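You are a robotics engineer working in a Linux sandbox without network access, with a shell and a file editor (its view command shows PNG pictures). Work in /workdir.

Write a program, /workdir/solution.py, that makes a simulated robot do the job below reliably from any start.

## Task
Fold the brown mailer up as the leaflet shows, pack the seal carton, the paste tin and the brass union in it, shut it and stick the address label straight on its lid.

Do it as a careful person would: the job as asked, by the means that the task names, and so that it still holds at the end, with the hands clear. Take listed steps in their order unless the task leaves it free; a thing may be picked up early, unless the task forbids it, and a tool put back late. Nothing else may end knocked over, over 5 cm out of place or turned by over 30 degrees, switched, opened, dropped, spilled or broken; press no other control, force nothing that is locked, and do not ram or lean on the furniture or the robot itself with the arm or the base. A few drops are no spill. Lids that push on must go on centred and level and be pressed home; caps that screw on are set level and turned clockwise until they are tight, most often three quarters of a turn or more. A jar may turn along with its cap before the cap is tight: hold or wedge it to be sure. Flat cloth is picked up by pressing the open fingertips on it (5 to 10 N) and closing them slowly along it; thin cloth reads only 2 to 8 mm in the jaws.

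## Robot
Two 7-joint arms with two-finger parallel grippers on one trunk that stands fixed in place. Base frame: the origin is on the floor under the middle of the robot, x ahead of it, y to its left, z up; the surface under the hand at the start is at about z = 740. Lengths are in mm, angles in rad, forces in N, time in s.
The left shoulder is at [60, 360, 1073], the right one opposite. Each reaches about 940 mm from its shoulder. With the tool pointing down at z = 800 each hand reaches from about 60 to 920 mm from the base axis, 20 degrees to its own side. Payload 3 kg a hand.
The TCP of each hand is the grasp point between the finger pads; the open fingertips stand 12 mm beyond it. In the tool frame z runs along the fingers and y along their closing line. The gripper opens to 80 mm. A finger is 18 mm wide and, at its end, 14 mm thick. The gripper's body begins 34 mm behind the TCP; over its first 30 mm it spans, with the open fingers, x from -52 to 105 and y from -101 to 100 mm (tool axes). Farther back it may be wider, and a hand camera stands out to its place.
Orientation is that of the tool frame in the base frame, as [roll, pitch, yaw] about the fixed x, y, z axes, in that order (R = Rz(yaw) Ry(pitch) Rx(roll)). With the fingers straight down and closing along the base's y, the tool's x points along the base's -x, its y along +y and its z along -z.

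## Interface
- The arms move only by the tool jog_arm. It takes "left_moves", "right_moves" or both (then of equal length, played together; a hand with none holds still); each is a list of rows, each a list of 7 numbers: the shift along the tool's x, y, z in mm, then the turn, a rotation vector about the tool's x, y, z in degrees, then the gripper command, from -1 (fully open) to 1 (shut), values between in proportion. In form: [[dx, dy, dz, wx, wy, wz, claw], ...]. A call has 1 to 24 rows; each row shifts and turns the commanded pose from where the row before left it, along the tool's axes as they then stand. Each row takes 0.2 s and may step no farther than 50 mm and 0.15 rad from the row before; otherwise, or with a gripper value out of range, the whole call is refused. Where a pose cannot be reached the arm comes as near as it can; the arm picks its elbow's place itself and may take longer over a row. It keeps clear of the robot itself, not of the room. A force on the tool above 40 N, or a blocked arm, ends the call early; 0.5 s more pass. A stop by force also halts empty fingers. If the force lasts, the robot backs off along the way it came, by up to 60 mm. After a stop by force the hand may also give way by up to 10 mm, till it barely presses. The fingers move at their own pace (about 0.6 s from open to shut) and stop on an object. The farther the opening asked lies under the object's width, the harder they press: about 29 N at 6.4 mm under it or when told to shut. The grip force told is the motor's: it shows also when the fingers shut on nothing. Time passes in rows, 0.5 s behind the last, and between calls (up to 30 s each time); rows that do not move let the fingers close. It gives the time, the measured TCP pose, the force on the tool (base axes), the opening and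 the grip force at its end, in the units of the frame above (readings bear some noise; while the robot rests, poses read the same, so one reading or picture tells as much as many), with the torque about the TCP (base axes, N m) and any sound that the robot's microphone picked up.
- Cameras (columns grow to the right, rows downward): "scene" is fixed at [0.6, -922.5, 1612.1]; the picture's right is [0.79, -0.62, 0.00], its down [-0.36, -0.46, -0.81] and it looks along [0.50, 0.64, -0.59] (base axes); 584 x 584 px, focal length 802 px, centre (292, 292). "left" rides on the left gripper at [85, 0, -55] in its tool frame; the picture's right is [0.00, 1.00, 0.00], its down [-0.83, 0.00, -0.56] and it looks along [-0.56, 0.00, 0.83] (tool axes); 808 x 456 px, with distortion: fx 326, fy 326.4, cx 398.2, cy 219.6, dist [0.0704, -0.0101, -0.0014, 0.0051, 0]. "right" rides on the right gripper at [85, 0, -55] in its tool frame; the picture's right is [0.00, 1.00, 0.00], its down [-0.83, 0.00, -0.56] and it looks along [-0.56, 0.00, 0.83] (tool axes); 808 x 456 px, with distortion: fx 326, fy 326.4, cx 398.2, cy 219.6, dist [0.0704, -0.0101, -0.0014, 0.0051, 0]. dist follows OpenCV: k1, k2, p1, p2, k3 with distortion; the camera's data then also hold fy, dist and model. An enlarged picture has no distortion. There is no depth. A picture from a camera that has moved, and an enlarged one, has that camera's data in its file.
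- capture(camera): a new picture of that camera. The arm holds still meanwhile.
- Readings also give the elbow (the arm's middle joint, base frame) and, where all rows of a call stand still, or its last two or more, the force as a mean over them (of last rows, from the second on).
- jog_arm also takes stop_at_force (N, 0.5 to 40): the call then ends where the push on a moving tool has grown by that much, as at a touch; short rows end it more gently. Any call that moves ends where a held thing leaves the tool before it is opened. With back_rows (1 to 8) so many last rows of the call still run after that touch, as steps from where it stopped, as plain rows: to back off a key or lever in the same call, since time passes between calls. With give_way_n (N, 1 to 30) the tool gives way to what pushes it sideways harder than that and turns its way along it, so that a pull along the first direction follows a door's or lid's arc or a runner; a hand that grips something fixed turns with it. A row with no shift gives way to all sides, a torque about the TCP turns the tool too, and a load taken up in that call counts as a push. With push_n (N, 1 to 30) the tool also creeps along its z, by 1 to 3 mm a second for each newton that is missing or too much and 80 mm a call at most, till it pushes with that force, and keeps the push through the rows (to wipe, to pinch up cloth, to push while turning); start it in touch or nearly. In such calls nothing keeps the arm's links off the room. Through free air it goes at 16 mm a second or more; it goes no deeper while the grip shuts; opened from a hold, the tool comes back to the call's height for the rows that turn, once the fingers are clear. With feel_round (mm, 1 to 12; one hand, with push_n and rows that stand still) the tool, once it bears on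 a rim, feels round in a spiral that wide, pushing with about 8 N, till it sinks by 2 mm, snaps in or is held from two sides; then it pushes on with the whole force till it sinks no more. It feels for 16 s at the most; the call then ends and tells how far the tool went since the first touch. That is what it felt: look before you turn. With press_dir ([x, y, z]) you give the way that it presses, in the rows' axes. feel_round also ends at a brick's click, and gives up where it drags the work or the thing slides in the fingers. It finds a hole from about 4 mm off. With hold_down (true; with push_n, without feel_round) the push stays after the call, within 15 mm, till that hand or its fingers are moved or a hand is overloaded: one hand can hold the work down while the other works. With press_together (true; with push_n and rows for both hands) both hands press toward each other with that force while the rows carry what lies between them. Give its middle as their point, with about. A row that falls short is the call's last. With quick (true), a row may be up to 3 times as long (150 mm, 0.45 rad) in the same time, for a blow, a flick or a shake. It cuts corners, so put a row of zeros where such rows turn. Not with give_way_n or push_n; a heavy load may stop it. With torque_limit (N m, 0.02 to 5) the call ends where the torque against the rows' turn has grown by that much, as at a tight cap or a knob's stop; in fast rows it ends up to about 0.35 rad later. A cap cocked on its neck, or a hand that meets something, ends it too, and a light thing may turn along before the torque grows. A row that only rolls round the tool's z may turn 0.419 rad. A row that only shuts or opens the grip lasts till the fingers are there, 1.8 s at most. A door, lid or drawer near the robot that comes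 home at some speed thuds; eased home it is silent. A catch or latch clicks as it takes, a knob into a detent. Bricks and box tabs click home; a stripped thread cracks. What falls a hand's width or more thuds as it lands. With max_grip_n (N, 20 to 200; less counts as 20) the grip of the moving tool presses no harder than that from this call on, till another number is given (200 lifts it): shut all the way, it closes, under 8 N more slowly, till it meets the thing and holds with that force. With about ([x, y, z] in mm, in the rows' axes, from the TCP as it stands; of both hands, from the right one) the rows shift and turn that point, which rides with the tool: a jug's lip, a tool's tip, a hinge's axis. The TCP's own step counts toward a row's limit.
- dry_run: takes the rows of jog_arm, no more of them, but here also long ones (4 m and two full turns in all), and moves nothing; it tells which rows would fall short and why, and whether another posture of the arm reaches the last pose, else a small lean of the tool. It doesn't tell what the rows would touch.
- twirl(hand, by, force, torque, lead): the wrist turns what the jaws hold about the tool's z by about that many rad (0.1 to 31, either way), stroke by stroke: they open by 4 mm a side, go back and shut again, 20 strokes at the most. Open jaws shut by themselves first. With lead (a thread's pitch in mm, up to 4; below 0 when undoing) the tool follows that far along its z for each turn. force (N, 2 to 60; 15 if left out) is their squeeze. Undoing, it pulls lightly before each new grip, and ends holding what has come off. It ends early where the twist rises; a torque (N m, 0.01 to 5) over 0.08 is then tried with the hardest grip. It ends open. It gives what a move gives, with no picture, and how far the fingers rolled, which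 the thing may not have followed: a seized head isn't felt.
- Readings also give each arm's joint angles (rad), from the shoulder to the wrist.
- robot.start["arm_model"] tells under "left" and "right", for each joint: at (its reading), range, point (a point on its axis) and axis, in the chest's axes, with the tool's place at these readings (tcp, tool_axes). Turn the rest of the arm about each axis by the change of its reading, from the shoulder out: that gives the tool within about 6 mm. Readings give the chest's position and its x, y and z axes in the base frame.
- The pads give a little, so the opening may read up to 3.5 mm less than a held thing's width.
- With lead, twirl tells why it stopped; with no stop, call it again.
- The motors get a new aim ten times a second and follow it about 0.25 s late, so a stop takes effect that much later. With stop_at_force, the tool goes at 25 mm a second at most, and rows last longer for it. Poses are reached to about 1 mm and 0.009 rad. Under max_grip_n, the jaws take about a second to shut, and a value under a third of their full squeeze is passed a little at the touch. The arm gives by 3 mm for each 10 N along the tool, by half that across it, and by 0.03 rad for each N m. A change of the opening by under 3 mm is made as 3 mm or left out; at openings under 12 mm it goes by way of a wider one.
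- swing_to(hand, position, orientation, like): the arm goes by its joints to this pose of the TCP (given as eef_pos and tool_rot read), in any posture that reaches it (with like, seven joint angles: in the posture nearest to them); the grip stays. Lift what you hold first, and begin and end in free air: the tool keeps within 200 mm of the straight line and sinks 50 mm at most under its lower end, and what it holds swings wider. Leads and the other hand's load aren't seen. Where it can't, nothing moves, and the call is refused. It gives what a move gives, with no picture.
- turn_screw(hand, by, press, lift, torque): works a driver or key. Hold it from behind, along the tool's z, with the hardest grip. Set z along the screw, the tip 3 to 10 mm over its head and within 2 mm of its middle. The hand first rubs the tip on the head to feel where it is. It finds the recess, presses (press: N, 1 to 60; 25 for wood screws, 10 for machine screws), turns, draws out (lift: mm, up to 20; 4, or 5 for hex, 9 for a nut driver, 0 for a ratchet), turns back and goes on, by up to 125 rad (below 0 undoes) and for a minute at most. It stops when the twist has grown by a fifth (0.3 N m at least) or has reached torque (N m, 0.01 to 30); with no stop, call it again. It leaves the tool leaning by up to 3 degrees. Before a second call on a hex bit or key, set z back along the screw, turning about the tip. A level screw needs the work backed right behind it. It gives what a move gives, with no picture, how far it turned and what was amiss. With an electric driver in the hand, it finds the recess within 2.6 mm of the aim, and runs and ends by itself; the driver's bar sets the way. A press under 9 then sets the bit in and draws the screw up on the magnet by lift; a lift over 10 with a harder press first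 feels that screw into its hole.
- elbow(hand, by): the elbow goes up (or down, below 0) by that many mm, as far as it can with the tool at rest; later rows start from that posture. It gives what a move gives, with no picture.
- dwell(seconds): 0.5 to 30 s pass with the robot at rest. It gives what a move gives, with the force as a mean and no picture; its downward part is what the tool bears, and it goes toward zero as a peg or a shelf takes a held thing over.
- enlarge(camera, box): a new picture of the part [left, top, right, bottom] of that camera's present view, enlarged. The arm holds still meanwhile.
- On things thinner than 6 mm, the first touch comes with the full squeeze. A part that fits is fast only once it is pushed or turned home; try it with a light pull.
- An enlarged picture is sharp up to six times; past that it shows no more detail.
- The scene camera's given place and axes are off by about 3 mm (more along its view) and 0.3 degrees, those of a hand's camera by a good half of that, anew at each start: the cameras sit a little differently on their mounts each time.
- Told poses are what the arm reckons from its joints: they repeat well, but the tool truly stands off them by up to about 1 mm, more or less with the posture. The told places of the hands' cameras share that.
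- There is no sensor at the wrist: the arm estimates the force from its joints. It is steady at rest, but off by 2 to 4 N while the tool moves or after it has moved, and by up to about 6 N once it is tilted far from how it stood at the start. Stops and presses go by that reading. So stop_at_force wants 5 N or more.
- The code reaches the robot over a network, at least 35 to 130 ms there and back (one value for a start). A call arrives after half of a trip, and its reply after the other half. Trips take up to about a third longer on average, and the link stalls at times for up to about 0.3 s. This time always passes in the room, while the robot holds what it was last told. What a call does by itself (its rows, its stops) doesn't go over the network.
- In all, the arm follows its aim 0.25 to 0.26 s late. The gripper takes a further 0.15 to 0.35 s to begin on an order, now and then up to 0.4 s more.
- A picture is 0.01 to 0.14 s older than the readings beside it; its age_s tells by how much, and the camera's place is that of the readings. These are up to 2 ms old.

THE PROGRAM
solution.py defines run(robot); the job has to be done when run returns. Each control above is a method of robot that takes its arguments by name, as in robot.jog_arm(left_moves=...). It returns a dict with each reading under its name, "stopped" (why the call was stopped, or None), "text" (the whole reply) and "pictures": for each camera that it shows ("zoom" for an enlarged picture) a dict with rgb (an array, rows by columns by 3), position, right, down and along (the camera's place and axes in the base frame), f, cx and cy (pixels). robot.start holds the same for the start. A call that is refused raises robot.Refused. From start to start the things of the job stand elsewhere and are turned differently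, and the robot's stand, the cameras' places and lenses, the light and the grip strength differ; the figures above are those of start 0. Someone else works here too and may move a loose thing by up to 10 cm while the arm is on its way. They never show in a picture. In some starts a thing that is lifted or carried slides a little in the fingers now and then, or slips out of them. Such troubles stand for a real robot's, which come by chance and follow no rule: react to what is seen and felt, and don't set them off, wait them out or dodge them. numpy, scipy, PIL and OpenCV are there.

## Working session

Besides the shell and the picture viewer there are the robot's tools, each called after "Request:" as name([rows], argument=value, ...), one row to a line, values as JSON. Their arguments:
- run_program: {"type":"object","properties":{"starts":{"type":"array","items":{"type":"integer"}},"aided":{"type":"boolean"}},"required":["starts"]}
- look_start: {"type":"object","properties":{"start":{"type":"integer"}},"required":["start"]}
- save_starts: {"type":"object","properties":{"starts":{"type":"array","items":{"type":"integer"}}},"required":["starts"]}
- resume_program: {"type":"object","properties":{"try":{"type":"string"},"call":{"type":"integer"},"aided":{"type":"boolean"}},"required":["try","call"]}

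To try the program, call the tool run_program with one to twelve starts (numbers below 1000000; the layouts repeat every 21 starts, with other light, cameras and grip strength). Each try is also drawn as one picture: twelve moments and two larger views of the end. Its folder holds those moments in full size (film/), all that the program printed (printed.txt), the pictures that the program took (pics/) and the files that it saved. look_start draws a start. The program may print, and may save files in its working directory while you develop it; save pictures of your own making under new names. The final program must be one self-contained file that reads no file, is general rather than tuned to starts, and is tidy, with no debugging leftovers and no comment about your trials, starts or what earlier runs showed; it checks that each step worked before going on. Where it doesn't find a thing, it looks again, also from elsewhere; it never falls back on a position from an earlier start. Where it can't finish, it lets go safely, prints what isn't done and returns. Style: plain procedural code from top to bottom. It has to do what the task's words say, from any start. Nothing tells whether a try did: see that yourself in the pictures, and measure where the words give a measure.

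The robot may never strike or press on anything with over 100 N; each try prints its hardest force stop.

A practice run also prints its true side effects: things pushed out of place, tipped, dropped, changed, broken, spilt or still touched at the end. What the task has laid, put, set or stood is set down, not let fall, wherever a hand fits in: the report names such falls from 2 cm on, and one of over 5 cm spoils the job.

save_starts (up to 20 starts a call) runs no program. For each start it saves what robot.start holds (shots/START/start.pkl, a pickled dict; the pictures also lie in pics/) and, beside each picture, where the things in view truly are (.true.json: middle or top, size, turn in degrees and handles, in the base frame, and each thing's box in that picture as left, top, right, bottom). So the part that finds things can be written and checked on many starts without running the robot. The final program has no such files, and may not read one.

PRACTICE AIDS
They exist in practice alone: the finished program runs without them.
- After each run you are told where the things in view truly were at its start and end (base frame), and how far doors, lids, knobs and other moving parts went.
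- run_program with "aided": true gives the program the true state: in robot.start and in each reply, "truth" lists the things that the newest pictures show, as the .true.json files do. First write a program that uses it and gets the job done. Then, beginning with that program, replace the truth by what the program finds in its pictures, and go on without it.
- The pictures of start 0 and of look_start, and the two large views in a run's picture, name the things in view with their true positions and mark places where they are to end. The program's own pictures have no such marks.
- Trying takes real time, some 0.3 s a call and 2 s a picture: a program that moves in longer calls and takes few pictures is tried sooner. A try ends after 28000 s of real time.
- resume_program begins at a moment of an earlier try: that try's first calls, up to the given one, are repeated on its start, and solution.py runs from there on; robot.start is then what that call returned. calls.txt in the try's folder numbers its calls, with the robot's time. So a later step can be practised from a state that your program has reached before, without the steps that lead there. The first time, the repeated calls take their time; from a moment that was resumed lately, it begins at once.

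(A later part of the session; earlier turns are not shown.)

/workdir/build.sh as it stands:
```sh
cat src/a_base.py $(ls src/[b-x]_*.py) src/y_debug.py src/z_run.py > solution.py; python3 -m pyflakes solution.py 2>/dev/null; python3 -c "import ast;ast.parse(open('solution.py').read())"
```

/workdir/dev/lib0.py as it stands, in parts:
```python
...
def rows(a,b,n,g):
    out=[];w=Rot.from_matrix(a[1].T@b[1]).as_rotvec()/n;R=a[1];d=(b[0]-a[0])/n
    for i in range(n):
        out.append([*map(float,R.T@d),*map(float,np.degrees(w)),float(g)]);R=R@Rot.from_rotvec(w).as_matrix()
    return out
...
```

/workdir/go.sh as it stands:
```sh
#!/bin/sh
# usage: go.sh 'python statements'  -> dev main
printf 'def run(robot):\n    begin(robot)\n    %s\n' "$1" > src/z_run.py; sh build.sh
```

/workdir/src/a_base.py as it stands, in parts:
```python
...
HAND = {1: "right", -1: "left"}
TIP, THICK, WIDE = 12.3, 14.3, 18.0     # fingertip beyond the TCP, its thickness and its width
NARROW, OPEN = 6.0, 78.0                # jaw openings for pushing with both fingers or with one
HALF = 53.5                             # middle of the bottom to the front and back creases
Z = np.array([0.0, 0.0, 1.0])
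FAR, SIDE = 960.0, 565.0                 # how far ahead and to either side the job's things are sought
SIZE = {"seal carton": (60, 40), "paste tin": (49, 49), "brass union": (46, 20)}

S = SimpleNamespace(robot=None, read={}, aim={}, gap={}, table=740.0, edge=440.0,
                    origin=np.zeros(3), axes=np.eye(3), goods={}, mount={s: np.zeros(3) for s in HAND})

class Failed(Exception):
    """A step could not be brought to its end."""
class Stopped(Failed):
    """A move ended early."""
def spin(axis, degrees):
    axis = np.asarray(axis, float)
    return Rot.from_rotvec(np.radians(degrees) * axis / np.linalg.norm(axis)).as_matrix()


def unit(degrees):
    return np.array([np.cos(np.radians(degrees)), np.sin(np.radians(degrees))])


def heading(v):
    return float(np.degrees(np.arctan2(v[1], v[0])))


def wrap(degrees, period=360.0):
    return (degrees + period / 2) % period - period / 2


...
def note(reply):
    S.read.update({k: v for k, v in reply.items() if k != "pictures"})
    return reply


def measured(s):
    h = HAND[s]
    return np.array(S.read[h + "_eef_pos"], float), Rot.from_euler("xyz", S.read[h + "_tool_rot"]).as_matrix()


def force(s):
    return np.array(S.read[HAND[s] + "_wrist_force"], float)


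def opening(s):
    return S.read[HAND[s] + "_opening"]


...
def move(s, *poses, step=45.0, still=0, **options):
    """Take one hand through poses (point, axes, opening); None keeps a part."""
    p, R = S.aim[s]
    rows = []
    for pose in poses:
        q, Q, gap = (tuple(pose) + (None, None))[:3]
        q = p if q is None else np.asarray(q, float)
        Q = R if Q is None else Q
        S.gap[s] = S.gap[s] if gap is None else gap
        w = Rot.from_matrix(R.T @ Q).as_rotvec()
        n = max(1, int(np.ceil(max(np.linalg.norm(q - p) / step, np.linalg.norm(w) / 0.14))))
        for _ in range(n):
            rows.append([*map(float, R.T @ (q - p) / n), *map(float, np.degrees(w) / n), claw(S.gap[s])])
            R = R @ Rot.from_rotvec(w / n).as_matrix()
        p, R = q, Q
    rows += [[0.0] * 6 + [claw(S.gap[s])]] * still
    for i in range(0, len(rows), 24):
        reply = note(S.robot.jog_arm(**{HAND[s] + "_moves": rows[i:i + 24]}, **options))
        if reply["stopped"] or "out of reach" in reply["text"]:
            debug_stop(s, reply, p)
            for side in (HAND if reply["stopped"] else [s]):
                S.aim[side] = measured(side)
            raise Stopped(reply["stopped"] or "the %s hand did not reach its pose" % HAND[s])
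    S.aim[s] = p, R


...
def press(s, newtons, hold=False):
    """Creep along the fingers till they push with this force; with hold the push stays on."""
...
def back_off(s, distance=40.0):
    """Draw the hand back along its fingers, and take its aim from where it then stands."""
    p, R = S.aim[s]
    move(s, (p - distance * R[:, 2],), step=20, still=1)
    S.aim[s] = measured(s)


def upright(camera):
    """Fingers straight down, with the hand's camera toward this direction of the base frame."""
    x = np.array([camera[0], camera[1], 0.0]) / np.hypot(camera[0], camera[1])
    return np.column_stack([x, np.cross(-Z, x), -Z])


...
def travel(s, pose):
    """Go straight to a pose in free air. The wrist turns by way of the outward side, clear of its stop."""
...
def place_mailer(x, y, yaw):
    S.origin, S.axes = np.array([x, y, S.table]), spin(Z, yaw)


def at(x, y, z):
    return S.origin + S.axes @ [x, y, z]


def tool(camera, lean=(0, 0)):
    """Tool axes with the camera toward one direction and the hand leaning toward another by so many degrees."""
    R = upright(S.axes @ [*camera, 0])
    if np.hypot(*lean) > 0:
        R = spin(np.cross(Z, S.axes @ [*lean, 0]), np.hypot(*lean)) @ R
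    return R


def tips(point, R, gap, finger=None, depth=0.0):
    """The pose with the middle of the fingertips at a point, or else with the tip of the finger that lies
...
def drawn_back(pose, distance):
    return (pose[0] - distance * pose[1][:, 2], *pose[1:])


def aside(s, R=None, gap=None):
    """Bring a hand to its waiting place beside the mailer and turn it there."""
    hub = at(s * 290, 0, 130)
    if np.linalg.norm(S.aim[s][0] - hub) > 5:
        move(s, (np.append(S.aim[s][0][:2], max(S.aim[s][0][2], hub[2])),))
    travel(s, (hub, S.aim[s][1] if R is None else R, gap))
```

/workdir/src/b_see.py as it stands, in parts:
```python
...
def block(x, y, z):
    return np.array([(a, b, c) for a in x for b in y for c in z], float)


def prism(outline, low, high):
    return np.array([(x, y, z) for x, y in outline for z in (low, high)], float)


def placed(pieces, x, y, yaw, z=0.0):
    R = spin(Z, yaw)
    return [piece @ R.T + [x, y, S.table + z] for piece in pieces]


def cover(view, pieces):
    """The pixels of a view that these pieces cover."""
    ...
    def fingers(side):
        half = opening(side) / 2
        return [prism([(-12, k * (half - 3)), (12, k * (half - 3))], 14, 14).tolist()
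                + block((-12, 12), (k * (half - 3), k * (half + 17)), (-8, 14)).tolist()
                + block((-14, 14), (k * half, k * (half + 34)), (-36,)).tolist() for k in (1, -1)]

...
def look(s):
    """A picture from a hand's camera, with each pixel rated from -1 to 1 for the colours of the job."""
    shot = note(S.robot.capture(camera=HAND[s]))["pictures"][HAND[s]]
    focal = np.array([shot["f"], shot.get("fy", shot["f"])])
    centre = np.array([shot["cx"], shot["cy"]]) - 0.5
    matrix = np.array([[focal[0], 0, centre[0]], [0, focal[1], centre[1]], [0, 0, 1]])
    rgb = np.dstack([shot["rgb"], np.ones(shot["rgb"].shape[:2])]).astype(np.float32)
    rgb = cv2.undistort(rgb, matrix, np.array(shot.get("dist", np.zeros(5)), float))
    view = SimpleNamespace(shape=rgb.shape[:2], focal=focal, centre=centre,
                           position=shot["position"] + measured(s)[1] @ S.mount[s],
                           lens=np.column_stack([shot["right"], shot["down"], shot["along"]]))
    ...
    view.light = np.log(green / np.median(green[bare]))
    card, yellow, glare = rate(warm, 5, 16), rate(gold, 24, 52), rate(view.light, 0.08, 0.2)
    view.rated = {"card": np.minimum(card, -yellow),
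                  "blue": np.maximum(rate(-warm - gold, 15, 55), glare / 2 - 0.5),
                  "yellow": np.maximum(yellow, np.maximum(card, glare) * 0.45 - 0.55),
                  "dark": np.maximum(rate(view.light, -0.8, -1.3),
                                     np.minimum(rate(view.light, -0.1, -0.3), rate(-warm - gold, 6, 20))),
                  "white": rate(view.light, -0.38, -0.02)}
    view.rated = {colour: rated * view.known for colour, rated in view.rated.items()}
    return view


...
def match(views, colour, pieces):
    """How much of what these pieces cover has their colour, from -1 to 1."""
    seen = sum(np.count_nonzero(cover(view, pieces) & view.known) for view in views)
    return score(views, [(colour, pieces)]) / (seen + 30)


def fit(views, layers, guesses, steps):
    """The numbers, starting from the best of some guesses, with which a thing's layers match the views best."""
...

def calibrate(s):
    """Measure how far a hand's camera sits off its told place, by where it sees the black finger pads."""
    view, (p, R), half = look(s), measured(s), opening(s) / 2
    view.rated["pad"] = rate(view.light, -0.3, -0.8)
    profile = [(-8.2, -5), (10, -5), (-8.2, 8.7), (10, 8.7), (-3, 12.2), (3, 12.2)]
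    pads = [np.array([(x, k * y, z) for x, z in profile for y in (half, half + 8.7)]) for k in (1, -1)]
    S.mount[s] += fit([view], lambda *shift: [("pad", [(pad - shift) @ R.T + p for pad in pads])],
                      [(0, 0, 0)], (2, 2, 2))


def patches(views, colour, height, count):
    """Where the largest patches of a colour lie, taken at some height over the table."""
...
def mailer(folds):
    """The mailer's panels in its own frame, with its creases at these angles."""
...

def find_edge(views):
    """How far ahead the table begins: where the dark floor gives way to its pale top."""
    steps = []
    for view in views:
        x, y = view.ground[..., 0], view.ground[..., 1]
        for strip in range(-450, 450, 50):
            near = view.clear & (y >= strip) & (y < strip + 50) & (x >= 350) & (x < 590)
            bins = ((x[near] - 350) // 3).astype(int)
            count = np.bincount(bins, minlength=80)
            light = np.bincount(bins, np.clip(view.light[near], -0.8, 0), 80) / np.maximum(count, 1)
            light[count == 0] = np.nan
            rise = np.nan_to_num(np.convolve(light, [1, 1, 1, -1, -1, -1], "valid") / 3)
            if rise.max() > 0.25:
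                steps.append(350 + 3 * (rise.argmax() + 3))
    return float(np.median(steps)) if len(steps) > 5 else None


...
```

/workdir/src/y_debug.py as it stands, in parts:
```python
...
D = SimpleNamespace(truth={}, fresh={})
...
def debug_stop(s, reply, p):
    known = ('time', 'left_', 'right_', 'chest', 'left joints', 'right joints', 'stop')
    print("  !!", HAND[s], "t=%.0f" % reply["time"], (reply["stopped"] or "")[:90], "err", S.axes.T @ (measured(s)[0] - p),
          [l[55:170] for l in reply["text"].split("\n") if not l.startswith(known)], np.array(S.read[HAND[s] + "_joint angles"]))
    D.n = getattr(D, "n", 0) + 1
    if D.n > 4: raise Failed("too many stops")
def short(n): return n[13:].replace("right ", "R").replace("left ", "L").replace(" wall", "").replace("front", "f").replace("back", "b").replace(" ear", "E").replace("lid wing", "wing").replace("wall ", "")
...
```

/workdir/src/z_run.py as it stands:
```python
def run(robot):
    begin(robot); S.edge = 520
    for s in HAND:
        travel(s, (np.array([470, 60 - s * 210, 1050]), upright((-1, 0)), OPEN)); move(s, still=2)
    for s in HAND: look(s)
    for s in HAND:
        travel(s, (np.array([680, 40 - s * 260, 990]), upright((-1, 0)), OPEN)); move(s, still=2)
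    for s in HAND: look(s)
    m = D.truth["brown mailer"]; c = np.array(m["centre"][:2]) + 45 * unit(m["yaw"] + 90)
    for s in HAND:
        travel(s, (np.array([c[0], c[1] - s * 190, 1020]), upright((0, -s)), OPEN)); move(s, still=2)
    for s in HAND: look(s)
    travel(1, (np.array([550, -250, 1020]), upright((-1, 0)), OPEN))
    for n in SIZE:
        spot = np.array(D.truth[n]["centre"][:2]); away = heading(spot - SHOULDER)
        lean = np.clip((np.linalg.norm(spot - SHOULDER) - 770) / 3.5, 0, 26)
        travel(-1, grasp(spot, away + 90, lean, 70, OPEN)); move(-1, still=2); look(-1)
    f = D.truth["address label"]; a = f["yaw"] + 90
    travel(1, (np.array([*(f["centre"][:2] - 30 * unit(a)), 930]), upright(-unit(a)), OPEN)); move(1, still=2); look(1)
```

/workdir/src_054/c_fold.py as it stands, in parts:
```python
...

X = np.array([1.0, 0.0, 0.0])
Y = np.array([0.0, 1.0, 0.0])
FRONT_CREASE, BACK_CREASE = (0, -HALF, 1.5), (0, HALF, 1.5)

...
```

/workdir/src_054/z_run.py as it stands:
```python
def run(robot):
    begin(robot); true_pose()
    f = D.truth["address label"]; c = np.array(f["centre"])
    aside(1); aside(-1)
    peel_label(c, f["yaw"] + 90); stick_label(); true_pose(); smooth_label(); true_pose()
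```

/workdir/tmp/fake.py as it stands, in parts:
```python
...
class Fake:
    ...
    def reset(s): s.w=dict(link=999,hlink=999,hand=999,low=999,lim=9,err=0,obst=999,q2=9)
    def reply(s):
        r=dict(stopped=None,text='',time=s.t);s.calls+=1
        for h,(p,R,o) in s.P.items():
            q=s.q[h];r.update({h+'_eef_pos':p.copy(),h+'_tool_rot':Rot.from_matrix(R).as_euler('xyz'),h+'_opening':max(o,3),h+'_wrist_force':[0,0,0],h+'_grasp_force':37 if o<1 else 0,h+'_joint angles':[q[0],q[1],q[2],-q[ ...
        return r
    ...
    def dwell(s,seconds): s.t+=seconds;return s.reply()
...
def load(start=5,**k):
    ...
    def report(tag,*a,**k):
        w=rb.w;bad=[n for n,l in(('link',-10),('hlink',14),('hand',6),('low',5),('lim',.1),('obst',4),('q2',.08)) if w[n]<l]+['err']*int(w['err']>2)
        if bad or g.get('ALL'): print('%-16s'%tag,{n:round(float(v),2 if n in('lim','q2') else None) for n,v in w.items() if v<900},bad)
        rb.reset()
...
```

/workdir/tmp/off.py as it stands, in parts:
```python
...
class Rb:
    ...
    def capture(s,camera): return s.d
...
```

```bash
cd /workdir
mv src/c_fold.py src/f_fold.py; mv src/e_shut.py src/g_shut.py; mv src/f_label.py src/h_label.py
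python3 - <<'E'
s=open('src/b_see.py').read()
a=s.index("def find_edge");s=s[:a].rstrip()+"\n"
s=s.replace('''    view.rated = {colour: rated * view.known for colour, rated in view.rated.items()}
''','''    view.rated["brass"] = view.rated["yellow"]
    view.rated = {colour: rated * view.known for colour, rated in view.rated.items()}
''')
s=s.replace('''    shot = note(S.robot.capture''','''    move(s, still=1)
    shot = note(S.robot.capture''')
open('src/b_see.py','w').write(s)
s=open('src/a_base.py').read()
s=s.replace('''S = SimpleNamespace(robot=None, read={}, aim={}, gap={}, table=740.0, edge=440.0,
                    origin=np.zeros(3), axes=np.eye(3), goods={}, mount={s: np.zeros(3) for s in HAND})''',
'''S = SimpleNamespace(robot=None, read={}, aim={}, gap={}, mount={s: np.zeros(3) for s in HAND},
                    table=740.0, edge=520.0, origin=None, axes=None, folds={}, goods={}, label=None)''')
a=s.index("def aside(")
s=s[:a]+'''def rise(s, height):
    """Bring a hand straight up, if it is lower than this over the table."""
    move(s, (np.append(S.aim[s][0][:2], max(S.aim[s][0][2], S.table + height)),))


def aside(s, R=None, gap=None):
    """Bring a hand to its waiting place beside the mailer and turn it there."""
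    rise(s, 130)
    travel(s, (S.origin + [0, -s * 290, 130], S.aim[s][1] if R is None else R, gap))
'''
s=s.replace('''        for _ in range(n):
            rows.append([*map(float, R.T @ (q - p) / n)''','''        for _ in range(n):
            rows.append([*map(float, R.T @ (q - p) / n)''')
open('src/a_base.py','w').write(s)
E
cat > src/c_find.py <<'E'


# ---------------------------------------------------------------- finding the things

COLOUR = {"seal carton": "blue", "paste tin": "yellow", "brass union": "brass"}
MIDDLE = (0, 45, 0)                     # the middle of the flat blank, in its own frame


def find_edge(views):
    """How far ahead the table begins: where the dark floor gives way to its pale top."""
    steps = []
    for view in views:
        x, y = view.ground[..., 0], view.ground[..., 1]
        for strip in range(-450, 450, 50):
            near = view.clear & (y >= strip) & (y < strip + 50) & (x >= 350) & (x < 590)
            bins = ((x[near] - 350) // 3).astype(int)
            count = np.bincount(bins, minlength=80)
            light = np.bincount(bins, np.clip(view.light[near], -0.8, 0), 80) / np.where(count, count, np.nan)
            rises = np.nan_to_num(np.convolve(light, [1, 1, 1, -1, -1, -1], "valid") / 3)
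            if rises.max() > 0.25:
                steps.append(350 + 3 * (rises.argmax() + 3))
    return float(np.median(steps)) if len(steps) > 5 else None


def find_blank(views):
    flat = mailer({})
    guesses = [(*(spot - MIDDLE[1] * unit(yaw + 90)), yaw)
               for spot in patches(views, "card", 0, 1) for yaw in range(0, 360, 15)]
    if guesses:
        pose = fit(views, lambda *pose: [("card", placed(flat, *pose))], guesses, (25, 25, 8))
        log("blank", pose, match(views, "card", placed(flat, *pose)))
        if match(views, "card", placed(flat, *pose)) > 0.55:
            place_mailer(*pose)
            return True
    return False


def good_shape(name):
    long, short = np.array(SIZE[name]) / 2
    if name == "paste tin":
        return prism([long * unit(a) for a in range(0, 360, 20)], 0, 17)
    if name == "brass union":
        return np.array([(x, *(9 * unit(a) + (0, 8.5))) for x in (-long, long) for a in range(0, 360, 60)])
    return block((-long, long), (-short, short), (0, 17))


def find_goods(views):
    """The goods that these views show, each with its spot and its turn. The union has the tin's colour and
    would fit inside it, so the tin is struck out before the union is sought."""
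    found = {}
    for name, colour in COLOUR.items():
        shape = good_shape(name)
        guesses = [(*spot, yaw) for spot in patches(views, colour, 10, 3) for yaw in range(0, 180, 30)]
        if guesses:
            pose = fit(views, lambda *pose: [(colour, placed([shape], *pose))], guesses, (5, 5, 12))
            log(name, pose, match(views, colour, placed([shape], *pose)))
            if match(views, colour, placed([shape], *pose)) > -0.05:
                found[name] = pose[:2], pose[2]
                for view in views if name == "paste tin" else []:
                    view.rated["brass"][cover(view, placed([1.2 * shape - 2 * Z], *pose)) > 0] = -1
    return found


def find_label(views):
    """Find the middle of the label on its feeder, and the heading from its free end to its stuck end."""
    feeder, label = [block((-1, 104), (-58, 58), (0, 74))], [block((-37, 37), (-27, 27), (75,))]

    def layers(*pose):
        return [("dark", placed(feeder, *pose))] + 2 * [("white", placed(label, *pose))]

    guesses = [(*(spot - 50 * unit(yaw)), yaw) for spot in patches(views, "dark", 50, 2) for yaw in range(-90, 91, 20)]
    if guesses:
        pose = fit(views, layers, guesses, (10, 10, 8))
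        log("label", pose, match(views, "white", placed(label, *pose)))
        if match(views, "dark", placed(feeder, *pose)) > 0 and match(views, "white", placed(label, *pose)) > 0.6:
            S.label = pose
            return True
    return False


def look_ahead(s, x, y):
    rise(s, 260)
    travel(s, (np.array([x, y, S.table + 300]), upright((-1, 0)), OPEN))
    return look(s)


def survey():
    for s in HAND:
        calibrate(s, look_ahead(s, 470, 60 - s * 210))
    views = []
    for x, spread in ((470, 210), (660, 260), (430, 330), (580, 350)):
        fresh = [look_ahead(s, x, 60 - s * spread) for s in HAND]
        edge = find_edge(views + fresh)
        if edge is not None and abs(edge - S.edge) > 6:
            S.edge, fresh = edge, [look(s) for s in HAND]
        views += fresh
        S.goods = find_goods(views)
        if edge is not None and len(S.goods) == len(SIZE) and find_blank(views) and find_label(views):
            return
    raise Failed("the table's edge, the blank, the three goods and the label were not all seen")


def look_from_side(s, height=250):
    rise(s, 130)
    travel(s, (at(0, 25, height) + [0, -s * 200, 0], upright((0, -s)), OPEN))
    return look(s)
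E
cat > src/d_goods.py <<'E'


# ---------------------------------------------------------------- the goods

SHOULDER = np.array([60.0, 360.0])      # of the left arm, which handles the goods
WORK_Y = 150.0                          # the mailer is folded this far to the left, clear of the feeder


def grasp(spot, closing, lean, height, gap):
    """The left hand's pose over a spot, closing along a heading and leaning toward its camera."""
    camera = unit(170 + wrap(closing + 90 - 170, 180))
    R = spin(np.cross(Z, [*camera, 0]), lean) @ upright(camera)
    return np.array([*spot, S.table + height + 6]) - (TIP - 6) * R[:, 2], R, gap


def clearance(point, pieces):
    """How far a point of the table lies from the nearest of some pieces, seen from above."""
    return min(-cv2.pointPolygonTest(cv2.convexHull(piece[:, :2].astype(np.float32)), tuple(map(float, point)), True)
               for piece in pieces)


def other_goods(name):
    return [placed([good_shape(other)], *spot, yaw)[0] for other, (spot, yaw) in S.goods.items() if other != name]


def far_lean(spot):
    """The hand reaches far spots only when it leans back toward the robot."""
    return float(np.clip((np.linalg.norm(spot - SHOULDER) - 770) / 3.5, 0, 26))


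def easiest_grip(name):
    """The closing heading and the width across which a good is taken with room for both fingers."""
    (spot, yaw), (long, short) = S.goods[name], SIZE[name]
    across = heading(spot - SHOULDER) + 90

    def merit(grip):
        closing, width = grip
        room = min(clearance(spot + k * (width / 2 + 15) * unit(closing), other_goods(name)) for k in (1, -1))
        return min(room, 22) - abs(wrap(closing - across, 180)) * (0.03 + far_lean(spot) / 100)

    grips = [(across + a, long) for a in range(0, 180, 15)] if long == short else [(yaw, long), (yaw + 90, short)]
    return max(grips, key=merit)


def seek_good(name):
    """Look for a good from farther up, round the spot where it was last seen."""
    spot = S.goods[name][0]
    for dx, dy in ((-40, 0), (-130, 60), (-100, -70), (30, 40)):
        found = find_goods([look_ahead(-1, np.clip(spot[0] + dx, 440, 760), spot[1] + dy)])
        if name in found:
            S.goods[name] = found[name]
            return
    raise Failed("the %s was lost from sight" % name)


def pick(name, grip, lean=0.0):
    """Look at a good from close by and take it off the table. Gives the closing heading, the width and the lean."""
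    for _ in range(4):
        spot = S.goods[name][0]
        closing, width = grip(name)
        leaning = max(lean, far_lean(spot))
        travel(-1, grasp(spot, closing, leaning, 70, OPEN))
        found = find_goods([look(-1)])
        if name not in found:
            seek_good(name)
            continue
        S.goods[name] = found[name]
        if np.linalg.norm(found[name][0] - spot) < 15 and abs(wrap(grip(name)[0] - closing, 180)) < 20:
            spot, closing = found[name][0], grip(name)[0]
            travel(-1, grasp(spot, closing, leaning, 30, width + 16))
            move(-1, grasp(spot, closing, leaning, 5, None), step=5, stop_at_force=10)
            move(-1, (None, None, 0), still=7, max_grip_n=20)
            log("grip", name, width, opening(-1))
            if not width - 5 < opening(-1) < width + 4:
                raise Stopped("the %s is not in the jaws" % name)
            move(-1, grasp(spot, closing, leaning, 29, None), step=12)
            return closing, width, leaning
    raise Failed("the %s did not stay where it was seen" % name)


def release(gap):
    move(-1, (None, None, gap), still=3, max_grip_n=200)


def parking_merit(name, place):
    """How well a spot lies out of the way of the blank, of the hands and of the other goods; 0 is good enough."""
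    x, y = place
    blank = [at(0, 0, 0) + piece @ S.axes.T for piece in mailer({})]
    return min(0, x - 715, 850 - x, y - 355, 490 - y, np.linalg.norm(place - work_middle()) - 280,
               clearance(place, other_goods(name)) - 58, clearance(place, blank) - 40)


def work_middle():
    """Where the blank's middle lies when its front wall overhangs the table's edge."""
    return np.array([S.edge + 70 + MIDDLE[1], WORK_Y])


def park_goods():
    """Set the goods down where the folding will not disturb them."""
    places = [np.array([x, y], float) for x in range(725, 841, 15) for y in range(365, 486, 15)]
    aside(1)
    for _ in range(10):
        merits = {name: parking_merit(name, spot) for name, (spot, _) in S.goods.items()}
        name = min(merits, key=merits.get)
        if merits[name] > -8:
            return
        try:
            closing, width, lean = pick(name, easiest_grip)
            spot, yaw = S.goods[name]
            place = max(places, key=lambda place: parking_merit(name, place) + abs(place - [780, 425]).sum() / 200)
            move(-1, grasp(place, closing, lean, 29, 0), step=30)
            move(-1, grasp(place, closing, lean, 6, 0), step=8)
            S.goods[name] = place, yaw
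            release(width + 16)
            rise(-1, 80)
        except Stopped:
            release(OPEN)
            S.aim[-1] = measured(-1)
            S.goods[name] = S.aim[-1][0][:2], S.goods[name][1]
            seek_good(name)
    raise Failed("the goods could not be cleared from the blank's way")


def pack(name, x, y, lean):
    spot, yaw = S.goods[name]
    closing, width = (yaw + 90, SIZE[name][1]) if name == "seal carton" else (yaw, SIZE[name][0])
    pick(name, 90 if name == "paste tin" else closing, width, lean)

    def inside(x, y, z):
        return tips((x, y, z), tool((0, -1), (0, -lean)), 0)

    low = 18.5 + 0.43 * lean
    travel(-1, inside(-255, 110, 30))
    move(-1, inside(-255, y, 30), inside(-205, y - 15, 34))
    move(-1, inside(-200, y - 15, 82), inside(x, y - 0.16 * lean * 6, 82))
    move(-1, inside(x, y, low + 5), step=20)
    move(-1, inside(x, y, low), step=3)
    move(-1, (None, None, width + 6), still=3, max_grip_n=200)
    report("packed", ("left",))
    move(-1, drawn_back(S.aim[-1], 62), step=20)
    move(-1, (at(-255, -30, 100),), (at(-255, 110, 90),))
E
cat > src/e_square.py <<'E'


# ---------------------------------------------------------------- laying the blank square at the table's edge

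# Edges at which a finger turns the blank anticlockwise, each as a point and the way it is pushed.
PUSHES = (((195, -49.5), (0, 1)), ((-195, 49.5), (0, -1)), ((77, 235), (-1, 0)), ((131, 174), (-1, 0)),
          ((-139.5, -77), (1, 0)), ((100, -110), (0, 1)))
SECTOR = (5.0, 118.0)                   # directions from the blank's middle in which the left hand has room


def touch(s, pose, newtons, hold=False):
    """Come down to a pose that is a little above a surface, and press on that surface."""
    rise(s, 130)
    travel(s, drawn_back(pose, 110))
    move(s, drawn_back(pose, 12))
    move(s, pose, step=6)
    press(s, newtons, hold)


def slide_blank(shift):
    """Drag the blank under two fingertips. They slip on it by about a third."""
    aside(-1)
    touch(1, (at(*MIDDLE) + (8 + TIP) * Z, upright((-1, 0)), OPEN), 10)
    way = shift * min(1.45, 190 / np.linalg.norm(shift))
    move(1, (S.aim[1][0] + [*way, 0],), step=10, push_n=10)
    back_off(1, 120)


def turn_blank(degrees):
    """Pin the blank's middle with the right hand and push one of its edges round with the left."""
    way, middle = np.sign(degrees), at(*MIDDLE)

    def stroke(push):
        point = at(way * push[0][0], push[0][1], 0)
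        direction = heading(point - middle)
        room = (SECTOR[1] - direction if way > 0 else direction - SECTOR[0]) * (SECTOR[0] <= direction <= SECTOR[1])
        return min(room, abs(degrees)), -abs(direction - 75)

    push = max(PUSHES, key=stroke)
    (x, y), (dx, dy) = push
    ahead = S.axes @ [way * dx, dy, 0]
    contact = at(way * x, y, 8 + TIP) - (NARROW / 2 + THICK) * ahead
    R = upright(way * np.cross(ahead, Z))
    aside(-1)
    pin = spin(X, 28) @ upright((0, -1))
    touch(1, (middle + 10 * Z - TIP * pin[:, 2], pin, NARROW), 9, hold=True)
    touch(-1, (contact - 7 * ahead, R, NARROW), 6)
    turns = [spin(Z, a) for a in np.linspace(0, way * stroke(push)[0], 2 + int(stroke(push)[0] / 4))]
    move(-1, *[(middle + T @ (contact - middle), T @ R) for T in turns], step=15, push_n=6)
    move(-1, (S.aim[-1][0] - 5 * turns[-1] @ ahead + 6 * Z,), step=4)
    back_off(-1, 120)
    aside(-1)
    back_off(1, 120)


def square_blank():
    for _ in range(14):
        if not any(find_blank([look_from_side(s, height) for s in HAND]) for height in (250, 340)):
            raise Failed("the blank was lost from sight")
        shift, turn = work_middle() - at(*MIDDLE)[:2], wrap(-90 - heading(S.axes[:, 0]))
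        if abs(shift[0]) > (25 if abs(turn) > 3.5 else 8) or abs(shift[1]) > 15:
            slide_blank(shift)
        elif abs(turn) > 3.5:
            turn_blank(turn)
        else:
            return
    raise Failed("the blank could not be laid square at the table's edge")
E
python3 - <<'E'
s=open('/workdir/src/b_see.py').read()
s=s.replace("def calibrate(s):","def calibrate(s, view):").replace("view, (p, R), half = look(s), measured(s), opening(s) / 2","(p, R), half = measured(s), opening(s) / 2")
open('/workdir/src/b_see.py','w').write(s)
s=open('/workdir/src/f_fold.py').read()
s=s.replace('''X = np.array([1.0, 0.0, 0.0])
Y = np.array([0.0, 1.0, 0.0])
''','')
open('/workdir/src/f_fold.py','w').write(s)
s=open('/workdir/src/a_base.py').read()
s=s.replace("Z = np.array([0.0, 0.0, 1.0])","X, Y, Z = np.eye(3)")
open('/workdir/src/a_base.py','w').write(s)
E
cat > tmp/t6.py <<'E'
import sys;sys.path.insert(0,'/workdir/tmp')
from fake import *
for edge in (428,479):
  for yaw in (150,130,100,80,40,10,-30,-59,-105,-125,-170):
    g,rb=load(5);S=g['S'];S.edge=edge;g['ALL']=1;g['look']=lambda s:None
    m=g['work_middle']();y=yaw;out=[]
    for k in range(6):
        g['place_mailer'](*(m-45*g['unit'](y+90)),y);t=g['wrap'](-90-y)
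        if abs(t)<3.5: break
        for s in(1,-1): g['look_from_side'](s)
        rb.reset();calls=[];mv=g['move']
        def spy(s,*p,**k):
            if k.get('push_n')==6 and p: calls.append((g['heading'](p[0][0][:2]-m),g['heading'](p[-1][0][:2]-m)))
            return mv(s,*p,**k)
        g['move']=spy;g['turn_blank'](t);g['move']=mv;a,b=calls[0];y+=b-a;w=rb.w
        out.append('%d>%d l%d h%d hh%d lim%.1f e%d'%(a,b,w['link'],w['hlink'],w['hand'],w['lim'],w['err']))
    print(edge,yaw,' | '.join(out))
E
python3 tmp/t6.py
```

```text
428 150 7>114 l21 h49 hh54 lim0.3 e0 | 70>83 l83 h99 hh118 lim0.5 e0
428 130 70>115 l75 h99 hh80 lim0.3 e0 | 33>114 l56 h74 hh75 lim0.3 e0 | 70>83 l83 h99 hh118 lim0.5 e0
428 100 40>115 l67 h77 hh80 lim0.3 e0 | 33>114 l56 h74 hh75 lim0.3 e0 | 70>83 l83 h99 hh118 lim0.5 e0
428 80 86>10 l23 h51 hh43 lim0.4 e0 | 120>26 l52 h73 hh68 lim0.2 e0
428 40 46>10 l23 h51 hh43 lim0.5 e0 | 120>26 l52 h73 hh68 lim0.2 e0
428 10 16>10 l23 h51 hh43 lim0.5 e0 | 120>26 l52 h73 hh68 lim0.2 e0
428 -30 86>26 l52 h73 hh68 lim0.4 e0
428 -59 79>48 l79 h82 hh51 lim0.4 e0
428 -105 68>83 l83 h98 hh118 lim0.5 e0
428 -125 48>83 l75 h80 hh96 lim0.5 e0
428 -170 3>83 l9 h46 hh42 lim0.6 e0
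479 150 7>114 l20 h49 hh54 lim0.5 e0 | 70>83 l81 h99 hh118 lim0.6 e0
479 130 70>115 l74 h97 hh80 lim0.5 e0 | 33>114 l55 h74 hh75 lim0.5 e0 | 70>83 l81 h99 hh118 lim0.6 e0
479 100 40>115 l67 h77 hh80 lim0.5 e0 | 33>114 l55 h74 hh75 lim0.5 e0 | 70>83 l81 h99 hh118 lim0.6 e0
479 80 86>10 l22 h50 hh43 lim0.4 e0 | 120>26 l50 h72 hh68 lim0.4 e0
479 40 46>10 l22 h50 hh43 lim0.5 e0 | 120>26 l50 h72 hh68 lim0.4 e0
479 10 16>10 l21 h50 hh43 lim0.5 e0 | 120>26 l50 h72 hh68 lim0.4 e0
479 -30 86>26 l50 h72 hh68 lim0.4 e0
479 -59 79>48 l78 h82 hh51 lim0.4 e0
479 -105 68>83 l81 h98 hh118 lim0.6 e0
479 -125 48>83 l74 h80 hh96 lim0.7 e0
479 -170 3>83 l8 h45 hh42 lim0.6 e0
```

```bash
cd /workdir; python3 - <<'E'
s=open('src/e_square.py').read()
s=s.replace('''SECTOR = (5.0, 118.0)                   # directions from the blank's middle in which the left hand has room
''','')
s=s.replace('''    way, middle = np.sign(degrees), at(*MIDDLE)
''','''    way, middle = np.sign(degrees), at(*MIDDLE)
    first, last = -2.0, np.degrees(np.arccos((S.edge + 28 - middle[0]) / 200))
''')
s=s.replace('''        point = at(way * push[0][0], push[0][1], 0)
        direction = heading(point - middle)
        room = (SECTOR[1] - direction if way > 0 else direction - SECTOR[0]) * (SECTOR[0] <= direction <= SECTOR[1])
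''','''        """How far a push can go, between the right arm's place and the table's edge, and how handy it lies."""
        direction = heading(at(way * push[0][0], push[0][1], 0) - middle)
        room = (last - direction if way > 0 else direction - first) * (first <= direction <= last)
''')
s=s.replace("if abs(shift[0]) > (25 if abs(turn) > 3.5 else 8) or abs(shift[1]) > 15:","if not (-35 if abs(turn) > 3.5 else -8) < shift[0] < 8 or abs(shift[1]) > 15:")
open('src/e_square.py','w').write(s)
s=open('src/y_debug.py').read()
s+='''
def log(tag, *a):
    t = D.truth.get({"blank": "brown mailer", "mailer": "brown mailer", "label": "address label"}.get(tag, tag))
    if t is not None and tag in SIZE and tag not in D.fresh: return
    if t is not None:
        e = np.array(a[0][:3]) - [*t["centre"][:2], t["yaw"] + 90 * (tag == "label")]; e[2] = wrap(e[2], 180 if tag in SIZE else 360) * (tag != "paste tin")
        print("  %s t=%.0f" % (tag, S.read["time"]), np.array(a[0]).round(), "err", e, *["%.2f" % x if isinstance(x, float) else x for x in a[1:]])
    else: print("  %s t=%.0f" % (tag, S.read["time"]), *[np.round(x, 2) if isinstance(x, (float, np.ndarray)) else x for x in a])
'''
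s=s.replace("if D.n > 4","if D.n > 12")
open('src/y_debug.py','w').write(s)
E
python3 tmp/t6.py | awk 'NR%3==0'; ./go.sh 'survey(); print(S.edge, S.mount); park_goods(); square_blank()'
```

```text
428 100 40>113 l67 h77 hh80 lim0.3 e0 | 30>112 l53 h74 hh72 lim0.3 e0 | 68>83 l83 h98 hh118 lim0.5 e0
428 10 16>3 l11 h46 hh40 lim0.4 e0 | 113>26 l52 h73 hh68 lim0.3 e0
428 -105 68>83 l83 h98 hh118 lim0.5 e0
479 150 7>112 l20 h49 hh54 lim0.5 e0 | 68>83 l81 h97 hh118 lim0.6 e0
479 80 86>3 l10 h46 hh40 lim0.3 e0 | 113>26 l50 h72 hh68 lim0.4 e0
479 -30 86>26 l50 h72 hh68 lim0.4 e0
479 -125 48>83 l74 h80 hh96 lim0.7 e0
```

Request:
run_program(starts=[0,12], aided=true)

```text
start 0: the program crashed; ended at 3 s after 2 calls; force stops 0; side effects: none; picture: runs/056_start0/film.png
truly, at the start (base frame, mm): brown mailer middle [615.0, 38.0, 741.0], turned 151.0 degrees; seal carton middle [514.0, 244.0, 748.0], turned -179.0 degrees; brown mailer inside top [613.0, 34.0, 743.0], turned 151.0 degrees; paste tin middle [788.0, 240.0, 748.0], turned -9.0 degrees; brass union middle [579.0, 282.0, 748.0], turned -79.0 degrees; address label middle [790.0, -362.0, 815.0], turned -81.0 degrees; brown mailer left lid wing middle [625.0, -156.0, 741.0], turned to 0.0 degrees (shut 90.0, open 0.0); brown mailer tuck flap middle [498.0, -173.0, 741.0], turned to -0.0 degrees (shut 90.0, open 0.0); brown mailer lid middle [535.0, -105.0, 741.0], turned to -0.0 degrees (shut 90.0, open 0.0); brown mailer left back ear middle [674.0, -88.0, 741.0], turned to 0.0 degrees (shut 90.0, open 0.0); brown mailer back wall middle [574.0, -34.0, 741.0], turned to -0.0 degrees (shut 90.0, open 0.0); brown mailer left outer wall middle [722.0, -22.0, 741.0], turned to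 -0.0 degrees (shut 90.0, open 0.0); brown mailer left wall top middle [750.0, -37.0, 741.0], turned to 0.0 degrees (shut 90.0, open 0.0); brown mailer right lid wing middle [445.0, -55.0, 741.0], turned to 0.0 degrees (shut 90.0, open 0.0); brown mailer left inner wall middle [778.0, -53.0, 741.0], turned to 0.0 degrees (shut 90.0, open 0.0); label feeder middle [835.0, -355.0, 777.0], turned -81.0 degrees
truly, at the end (base frame, mm): brown mailer middle [615.0, 38.0, 741.0], turned 151.0 degrees; seal carton middle [514.0, 244.0, 748.0], turned -179.0 degrees; brown mailer inside top [613.0, 34.0, 743.0], turned 151.0 degrees; paste tin middle [788.0, 240.0, 748.0], turned -9.0 degrees; brass union middle [579.0, 282.0, 748.0], turned -79.0 degrees; address label middle [790.0, -362.0, 815.0], turned -81.0 degrees; brown mailer tuck flap middle [498.0, -173.0, 741.0], turned to -0.0 degrees (shut 90.0, open 0.0); brown mailer lid middle [535.0, -105.0, 741.0], turned to -0.0 degrees (shut 90.0, open 0.0); brown mailer right lid wing middle [445.0, -55.0, 741.0], turned to 0.0 degrees (shut 90.0, open 0.0); brown mailer back wall middle [574.0, -34.0, 741.0], turned to -0.0 degrees (shut 90.0, open 0.0); brown mailer left lid wing middle [625.0, -156.0, 741.0], turned to 0.0 degrees (shut 90.0, open 0.0); brown mailer right front ear middle [555.0, 164.0, 741.0], turned to -0.0 degrees (shut 90.0, open 0.0); brown mailer right back ear middle [476.0, 22.0, 741.0], turned to 0.0 degrees (shut 90.0, open 0.0); brown mailer left back ear middle [674.0, -88.0, 741.0], turned to 0.0 degrees (shut 90.0, open 0.0); brown mailer front wall middle [655.0, 110.0, 741.0], turned to 0.0 degrees (shut 90.0, open 0.0); brown mailer right outer wall middle [508.0, 97.0, 741.0],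 turned to -0.0 degrees (shut 90.0, open 0.0)
truly, parts that move: brown mailer left lid wing turns from 90 (shut) to 0 (open) degrees: 0 at the start, 0 to 0 on the way, 0 at the end; brown mailer tuck flap turns from 90 (shut) to 0 (open) degrees: -0 at the start, -0 to -0 on the way, -0 at the end; brown mailer lid turns from 90 (shut) to 0 (open) degrees: -0 at the start, -0 to -0 on the way, -0 at the end; brown mailer left back ear turns from 90 (shut) to 0 (open) degrees: 0 at the start, 0 to 0 on the way, 0 at the end; brown mailer back wall turns from 90 (shut) to 0 (open) degrees: -0 at the start, -0 to -0 on the way, -0 at the end; brown mailer left outer wall turns from 90 (shut) to 0 (open) degrees: -0 at the start, -0 to -0 on the way, -0 at the end; brown mailer left wall top turns from 90 (shut) to 0 (open) degrees: 0 at the start, 0 to 0 on the way, 0 at the end; brown mailer right lid wing turns from 90 (shut) to 0 (open) degrees: 0 at the start, 0 to 0 on the way, 0 at the end
Traceback (most recent call last):
  File "solution.py", line 1180, in run
    survey(); print(S.edge, S.mount); park_goods(); square_blank()
    ~~~~~~^^
  File "solution.py", line 447, in survey
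    calibrate(s, look_ahead(s, 470, 60 - s * 210))
                 ~~~~~~~~~~^^^^^^^^^^^^^^^^^^^^^^
  File "solution.py", line 442, in look_ahead
    return look(s)
  File "solution.py", line 1168, in look
    try: return _look(s)
                ~~~~~^^^
  File "solution.py", line 245, in look
    move(s, still=1)
    ~~~~^^^^^^^^^^^^
  File "solution.py", line 88, in move
    reply = note(S.robot.jog_arm(**{HAND[s] + "_moves": rows[i:i + 24]}, **options))
                 ^^^^^^^^^^^^^^^
AttributeError: 'Tap' object has no attribute 'jog_arm'

start 12: the program crashed; ended at 3 s after 2 calls; force stops 0; side effects: none; picture: runs/056_start12/film.png
truly, at the start (base frame, mm): brown mailer middle [631.0, -132.0, 741.0], turned 96.0 degrees; seal carton middle [495.0, 158.0, 748.0], turned 77.0 degrees; brown mailer inside top [627.0, -133.0, 743.0], turned 96.0 degrees; paste tin middle [661.0, 274.0, 748.0], turned -25.0 degrees; brass union middle [754.0, 260.0, 748.0], turned -170.0 degrees; address label middle [735.0, -439.0, 815.0], turned -68.0 degrees; brown mailer right inner wall middle [612.0, 53.0, 741.0], turned to 0.0 degrees (shut 90.0, open 0.0); brown mailer left lid wing middle [479.0, -252.0, 741.0], turned to 0.0 degrees (shut 90.0, open 0.0); brown mailer left back ear middle [562.0, -253.0, 741.0], turned to 0.0 degrees (shut 90.0, open 0.0); brown mailer lid middle [469.0, -149.0, 741.0], turned to -0.0 degrees (shut 90.0, open 0.0); brown mailer back wall middle [549.0, -141.0, 741.0], turned to -0.0 degrees (shut 90.0, open 0.0); brown mailer right wall top middle [615.0, 22.0, 741.0], turned to 0.0 degrees (shut 90.0, open 0.0); brown mailer left outer wall middle [644.0, -254.0, 741.0], turned to -0.0 degrees (shut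 90.0, open 0.0); brown mailer left wall top middle [647.0, -286.0, 741.0], turned to 0.0 degrees (shut 90.0, open 0.0); brown mailer tuck flap middle [392.0, -157.0, 741.0], turned to -0.0 degrees (shut 90.0, open 0.0); brown mailer right outer wall middle [619.0, -10.0, 741.0], turned to -0.0 degrees (shut 90.0, open 0.0)
truly, at the end (base frame, mm): brown mailer middle [631.0, -132.0, 741.0], turned 96.0 degrees; seal carton middle [495.0, 158.0, 748.0], turned 77.0 degrees; brown mailer inside top [627.0, -133.0, 743.0], turned 96.0 degrees; paste tin middle [661.0, 274.0, 748.0], turned -25.0 degrees; brass union middle [754.0, 260.0, 748.0], turned -170.0 degrees; address label middle [735.0, -439.0, 815.0], turned -68.0 degrees; brown mailer lid middle [469.0, -149.0, 741.0], turned to -0.0 degrees (shut 90.0, open 0.0); brown mailer right inner wall middle [612.0, 53.0, 741.0], turned to 0.0 degrees (shut 90.0, open 0.0); brown mailer tuck flap middle [392.0, -157.0, 741.0], turned to -0.0 degrees (shut 90.0, open 0.0); brown mailer back wall middle [549.0, -141.0, 741.0], turned to -0.0 degrees (shut 90.0, open 0.0); brown mailer left lid wing middle [479.0, -252.0, 741.0], turned to 0.0 degrees (shut 90.0, open 0.0); brown mailer right lid wing middle [458.0, -46.0, 741.0], turned to 0.0 degrees (shut 90.0, open 0.0); brown mailer right wall top middle [615.0, 22.0, 741.0], turned to 0.0 degrees (shut 90.0, open 0.0); brown mailer left back ear middle [562.0, -253.0, 741.0], turned to 0.0 degrees (shut 90.0, open 0.0); brown mailer right back ear middle [539.0, -28.0, 741.0], turned to 0.0 degrees (shut 90.0, open 0.0); brown mailer right outer wall middle [619.0, -10.0, 741.0], turned to -0.0 degrees (shut 90.0, open 0.0)
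truly, parts that move: brown mailer right inner wall turns from 90 (shut) to 0 (open) degrees: 0 at the start, 0 to 0 on the way, 0 at the end; brown mailer left lid wing turns from 90 (shut) to 0 (open) degrees: 0 at the start, 0 to 0 on the way, 0 at the end; brown mailer left back ear turns from 90 (shut) to 0 (open) degrees: 0 at the start, 0 to 0 on the way, 0 at the end; brown mailer lid turns from 90 (shut) to 0 (open) degrees: -0 at the start, -0 to -0 on the way, -0 at the end; brown mailer back wall turns from 90 (shut) to 0 (open) degrees: -0 at the start, -0 to -0 on the way, -0 at the end; brown mailer right wall top turns from 90 (shut) to 0 (open) degrees: 0 at the start, 0 to 0 on the way, 0 at the end; brown mailer left outer wall turns from 90 (shut) to 0 (open) degrees: -0 at the start, -0 to -0 on the way, -0 at the end; brown mailer left wall top turns from 90 (shut) to 0 (open) degrees: 0 at the start, 0 to 0 on the way, 0 at the end
Traceback (most recent call last):
  File "solution.py", line 1180, in run
    survey(); print(S.edge, S.mount); park_goods(); square_blank()
    ~~~~~~^^
  File "solution.py", line 447, in survey
    calibrate(s, look_ahead(s, 470, 60 - s * 210))
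                 ~~~~~~~~~~^^^^^^^^^^^^^^^^^^^^^^
  File "solution.py", line 442, in look_ahead
    return look(s)
  File "solution.py", line 1168, in look
    try: return _look(s)
                ~~~~~^^^
  File "solution.py", line 245, in look
    move(s, still=1)
    ~~~~^^^^^^^^^^^^
  File "solution.py", line 88, in move
    reply = note(S.robot.jog_arm(**{HAND[s] + "_moves": rows[i:i + 24]}, **options))
                 ^^^^^^^^^^^^^^^
AttributeError: 'Tap' object has no attribute 'jog_arm'
```

```bash
cd /workdir; rm -rf runs/056_*; cat > src/y_debug.py <<'E'


import pickle
np.set_printoptions(precision=1, suppress=True, linewidth=200)
D = SimpleNamespace(truth={}, fresh={}, k=0, n=0, calls=-1, quiet=True)
_note = note
def note(reply):
    D.calls += 1
    if reply.get("truth"):
        D.fresh = {t["name"]: t for t in reply["truth"]}; D.truth.update(D.fresh)
    for l in reply.get("text", "").split("\n"):
        if l.startswith("heard"): print("   ", l)
    if "left_joint angles" in reply:
        with open("joints.txt", "a") as f: print("%.1f" % reply["time"], np.array(reply["left_joint angles"]), np.array(reply["right_joint angles"]), np.array(reply["left_wrist_force"]), np.array(reply["right_wrist_force"]), file=f)
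    D.last = reply
    return _note(reply)
_look = look
def look(s):
    view = _look(s); D.k += 1
    P = dict(D.last["pictures"][HAND[s]]); P["rgb"] = cv2.imencode(".png", np.ascontiguousarray(P["rgb"]))[1]
    pickle.dump((s, {**S.read, "pictures": {HAND[s]: P}, "all": dict(D.truth), "S": state()}), open("v%03d.pkl" % D.k, "wb"))
    return view
def state(): return {k: v for k, v in vars(S).items() if k not in ("robot", "read")}
def checkpoint(name):
    note(S.robot.dwell(seconds=0.5)) if 0 else move(1 if S.gap[1] > 1 else -1, still=1)
    pickle.dump((state(), D.truth, D.calls, D.k), open("cp_%s.pkl" % name.replace(" ", "_"), "wb")); print("== %s: call %d t=%.0f v%d" % (name, D.calls, S.read["time"], D.k))
def restore(robot, blob):
    st, D.truth, calls, D.k = pickle.loads(blob); vars(S).update(st); S.robot = robot; note(robot.start); D.calls = calls
def debug_stop(s, reply, p):
    known = ('time', 'left_', 'right_', 'chest', 'left joints', 'right joints', 'stop')
    print("  !!", HAND[s], "t=%.0f" % reply["time"], (reply["stopped"] or "")[:90], "err", measured(s)[0] - p,
          [l[55:170] for l in reply["text"].split("\n") if not l.startswith(known)], np.array(S.read[HAND[s] + "_joint angles"]))
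def short(n): return n[13:].replace("right ", "R").replace("left ", "L").replace(" wall", "").replace("front", "f").replace("back", "b").replace(" ear", "E").replace("lid wing", "wing").replace("wall ", "")
def angles(seen):
    return " ".join("%s=%.0f" % (short(n), t["now"]) for n, t in sorted(seen.items()) if "now" in t and abs(t["now"]) > 1.5 and abs(t["now"] - 90) > (3.5 if "ear" in n or "inner" in n or "outer" in n or "top" in n else -1))
def report(tag, cams=("left", "right")):
    if D.quiet is True or (D.quiet and tag not in D.quiet): return
    seen = {}
    for c in cams:
        note(S.robot.capture(camera=c)); seen.update(D.fresh)
    m = D.truth["brown mailer"]
    print("%-14s t=%.0f" % (tag, S.read["time"]), angles(seen),
          "| d", (S.axes.T @ (np.array(m["centre"]) - S.origin)).round(), m["yaw"], m["tilt"], "L", (S.axes.T @ force(-1)).round(), "R", (S.axes.T @ force(1)).round(), "o %.0f %.0f" % (opening(-1), opening(1)))
show = report
def log(tag, *a):
    t = D.truth.get({"blank": "brown mailer", "mailer": "brown mailer", "label": "address label"}.get(tag, tag))
    if t is not None and tag in SIZE and (tag not in D.fresh or a[1] < -0.3): return
    if t is not None:
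        e = np.array(a[0][:3]) - [*t["centre"][:2], t["yaw"] + 90 * (tag == "label")]; e[2] = wrap(e[2], 180 if tag in SIZE else 360) * (tag != "paste tin")
        print("  %s t=%.0f" % (tag, S.read["time"]), np.array(a[0]).round(), "err", e, *["%.2f" % x if isinstance(x, float) else x for x in a[1:]], angles(D.truth) * (tag == "mailer"))
    else: print("  %s t=%.0f" % (tag, S.read["time"]), *[np.round(x, 2) if isinstance(x, (float, np.ndarray)) else x for x in a])
def begin(robot):
    S.robot = robot; note(robot.start)
    for s in HAND:
        S.aim[s] = measured(s); S.gap[s] = opening(s)
E
cat > res.sh <<'E'
#!/bin/sh
# usage: res.sh RUN checkpoint 'statements' -> dev main that resumes
python3 - "$@" <<'P'
import sys,pickle
run,cp,st=sys.argv[1:4];b=open(f'runs/{run}/cp_{cp}.pkl','rb').read()
open('src/z_run.py','w').write('def run(robot):\n    restore(robot, %r)\n    %s\n'%(b,st));print('call',pickle.loads(b)[2])
P
sh build.sh
E
chmod +x res.sh
./go.sh 'survey(); print(S.edge, S.mount); park_goods(); square_blank(); checkpoint("square")'
```

```text
(no output)
```

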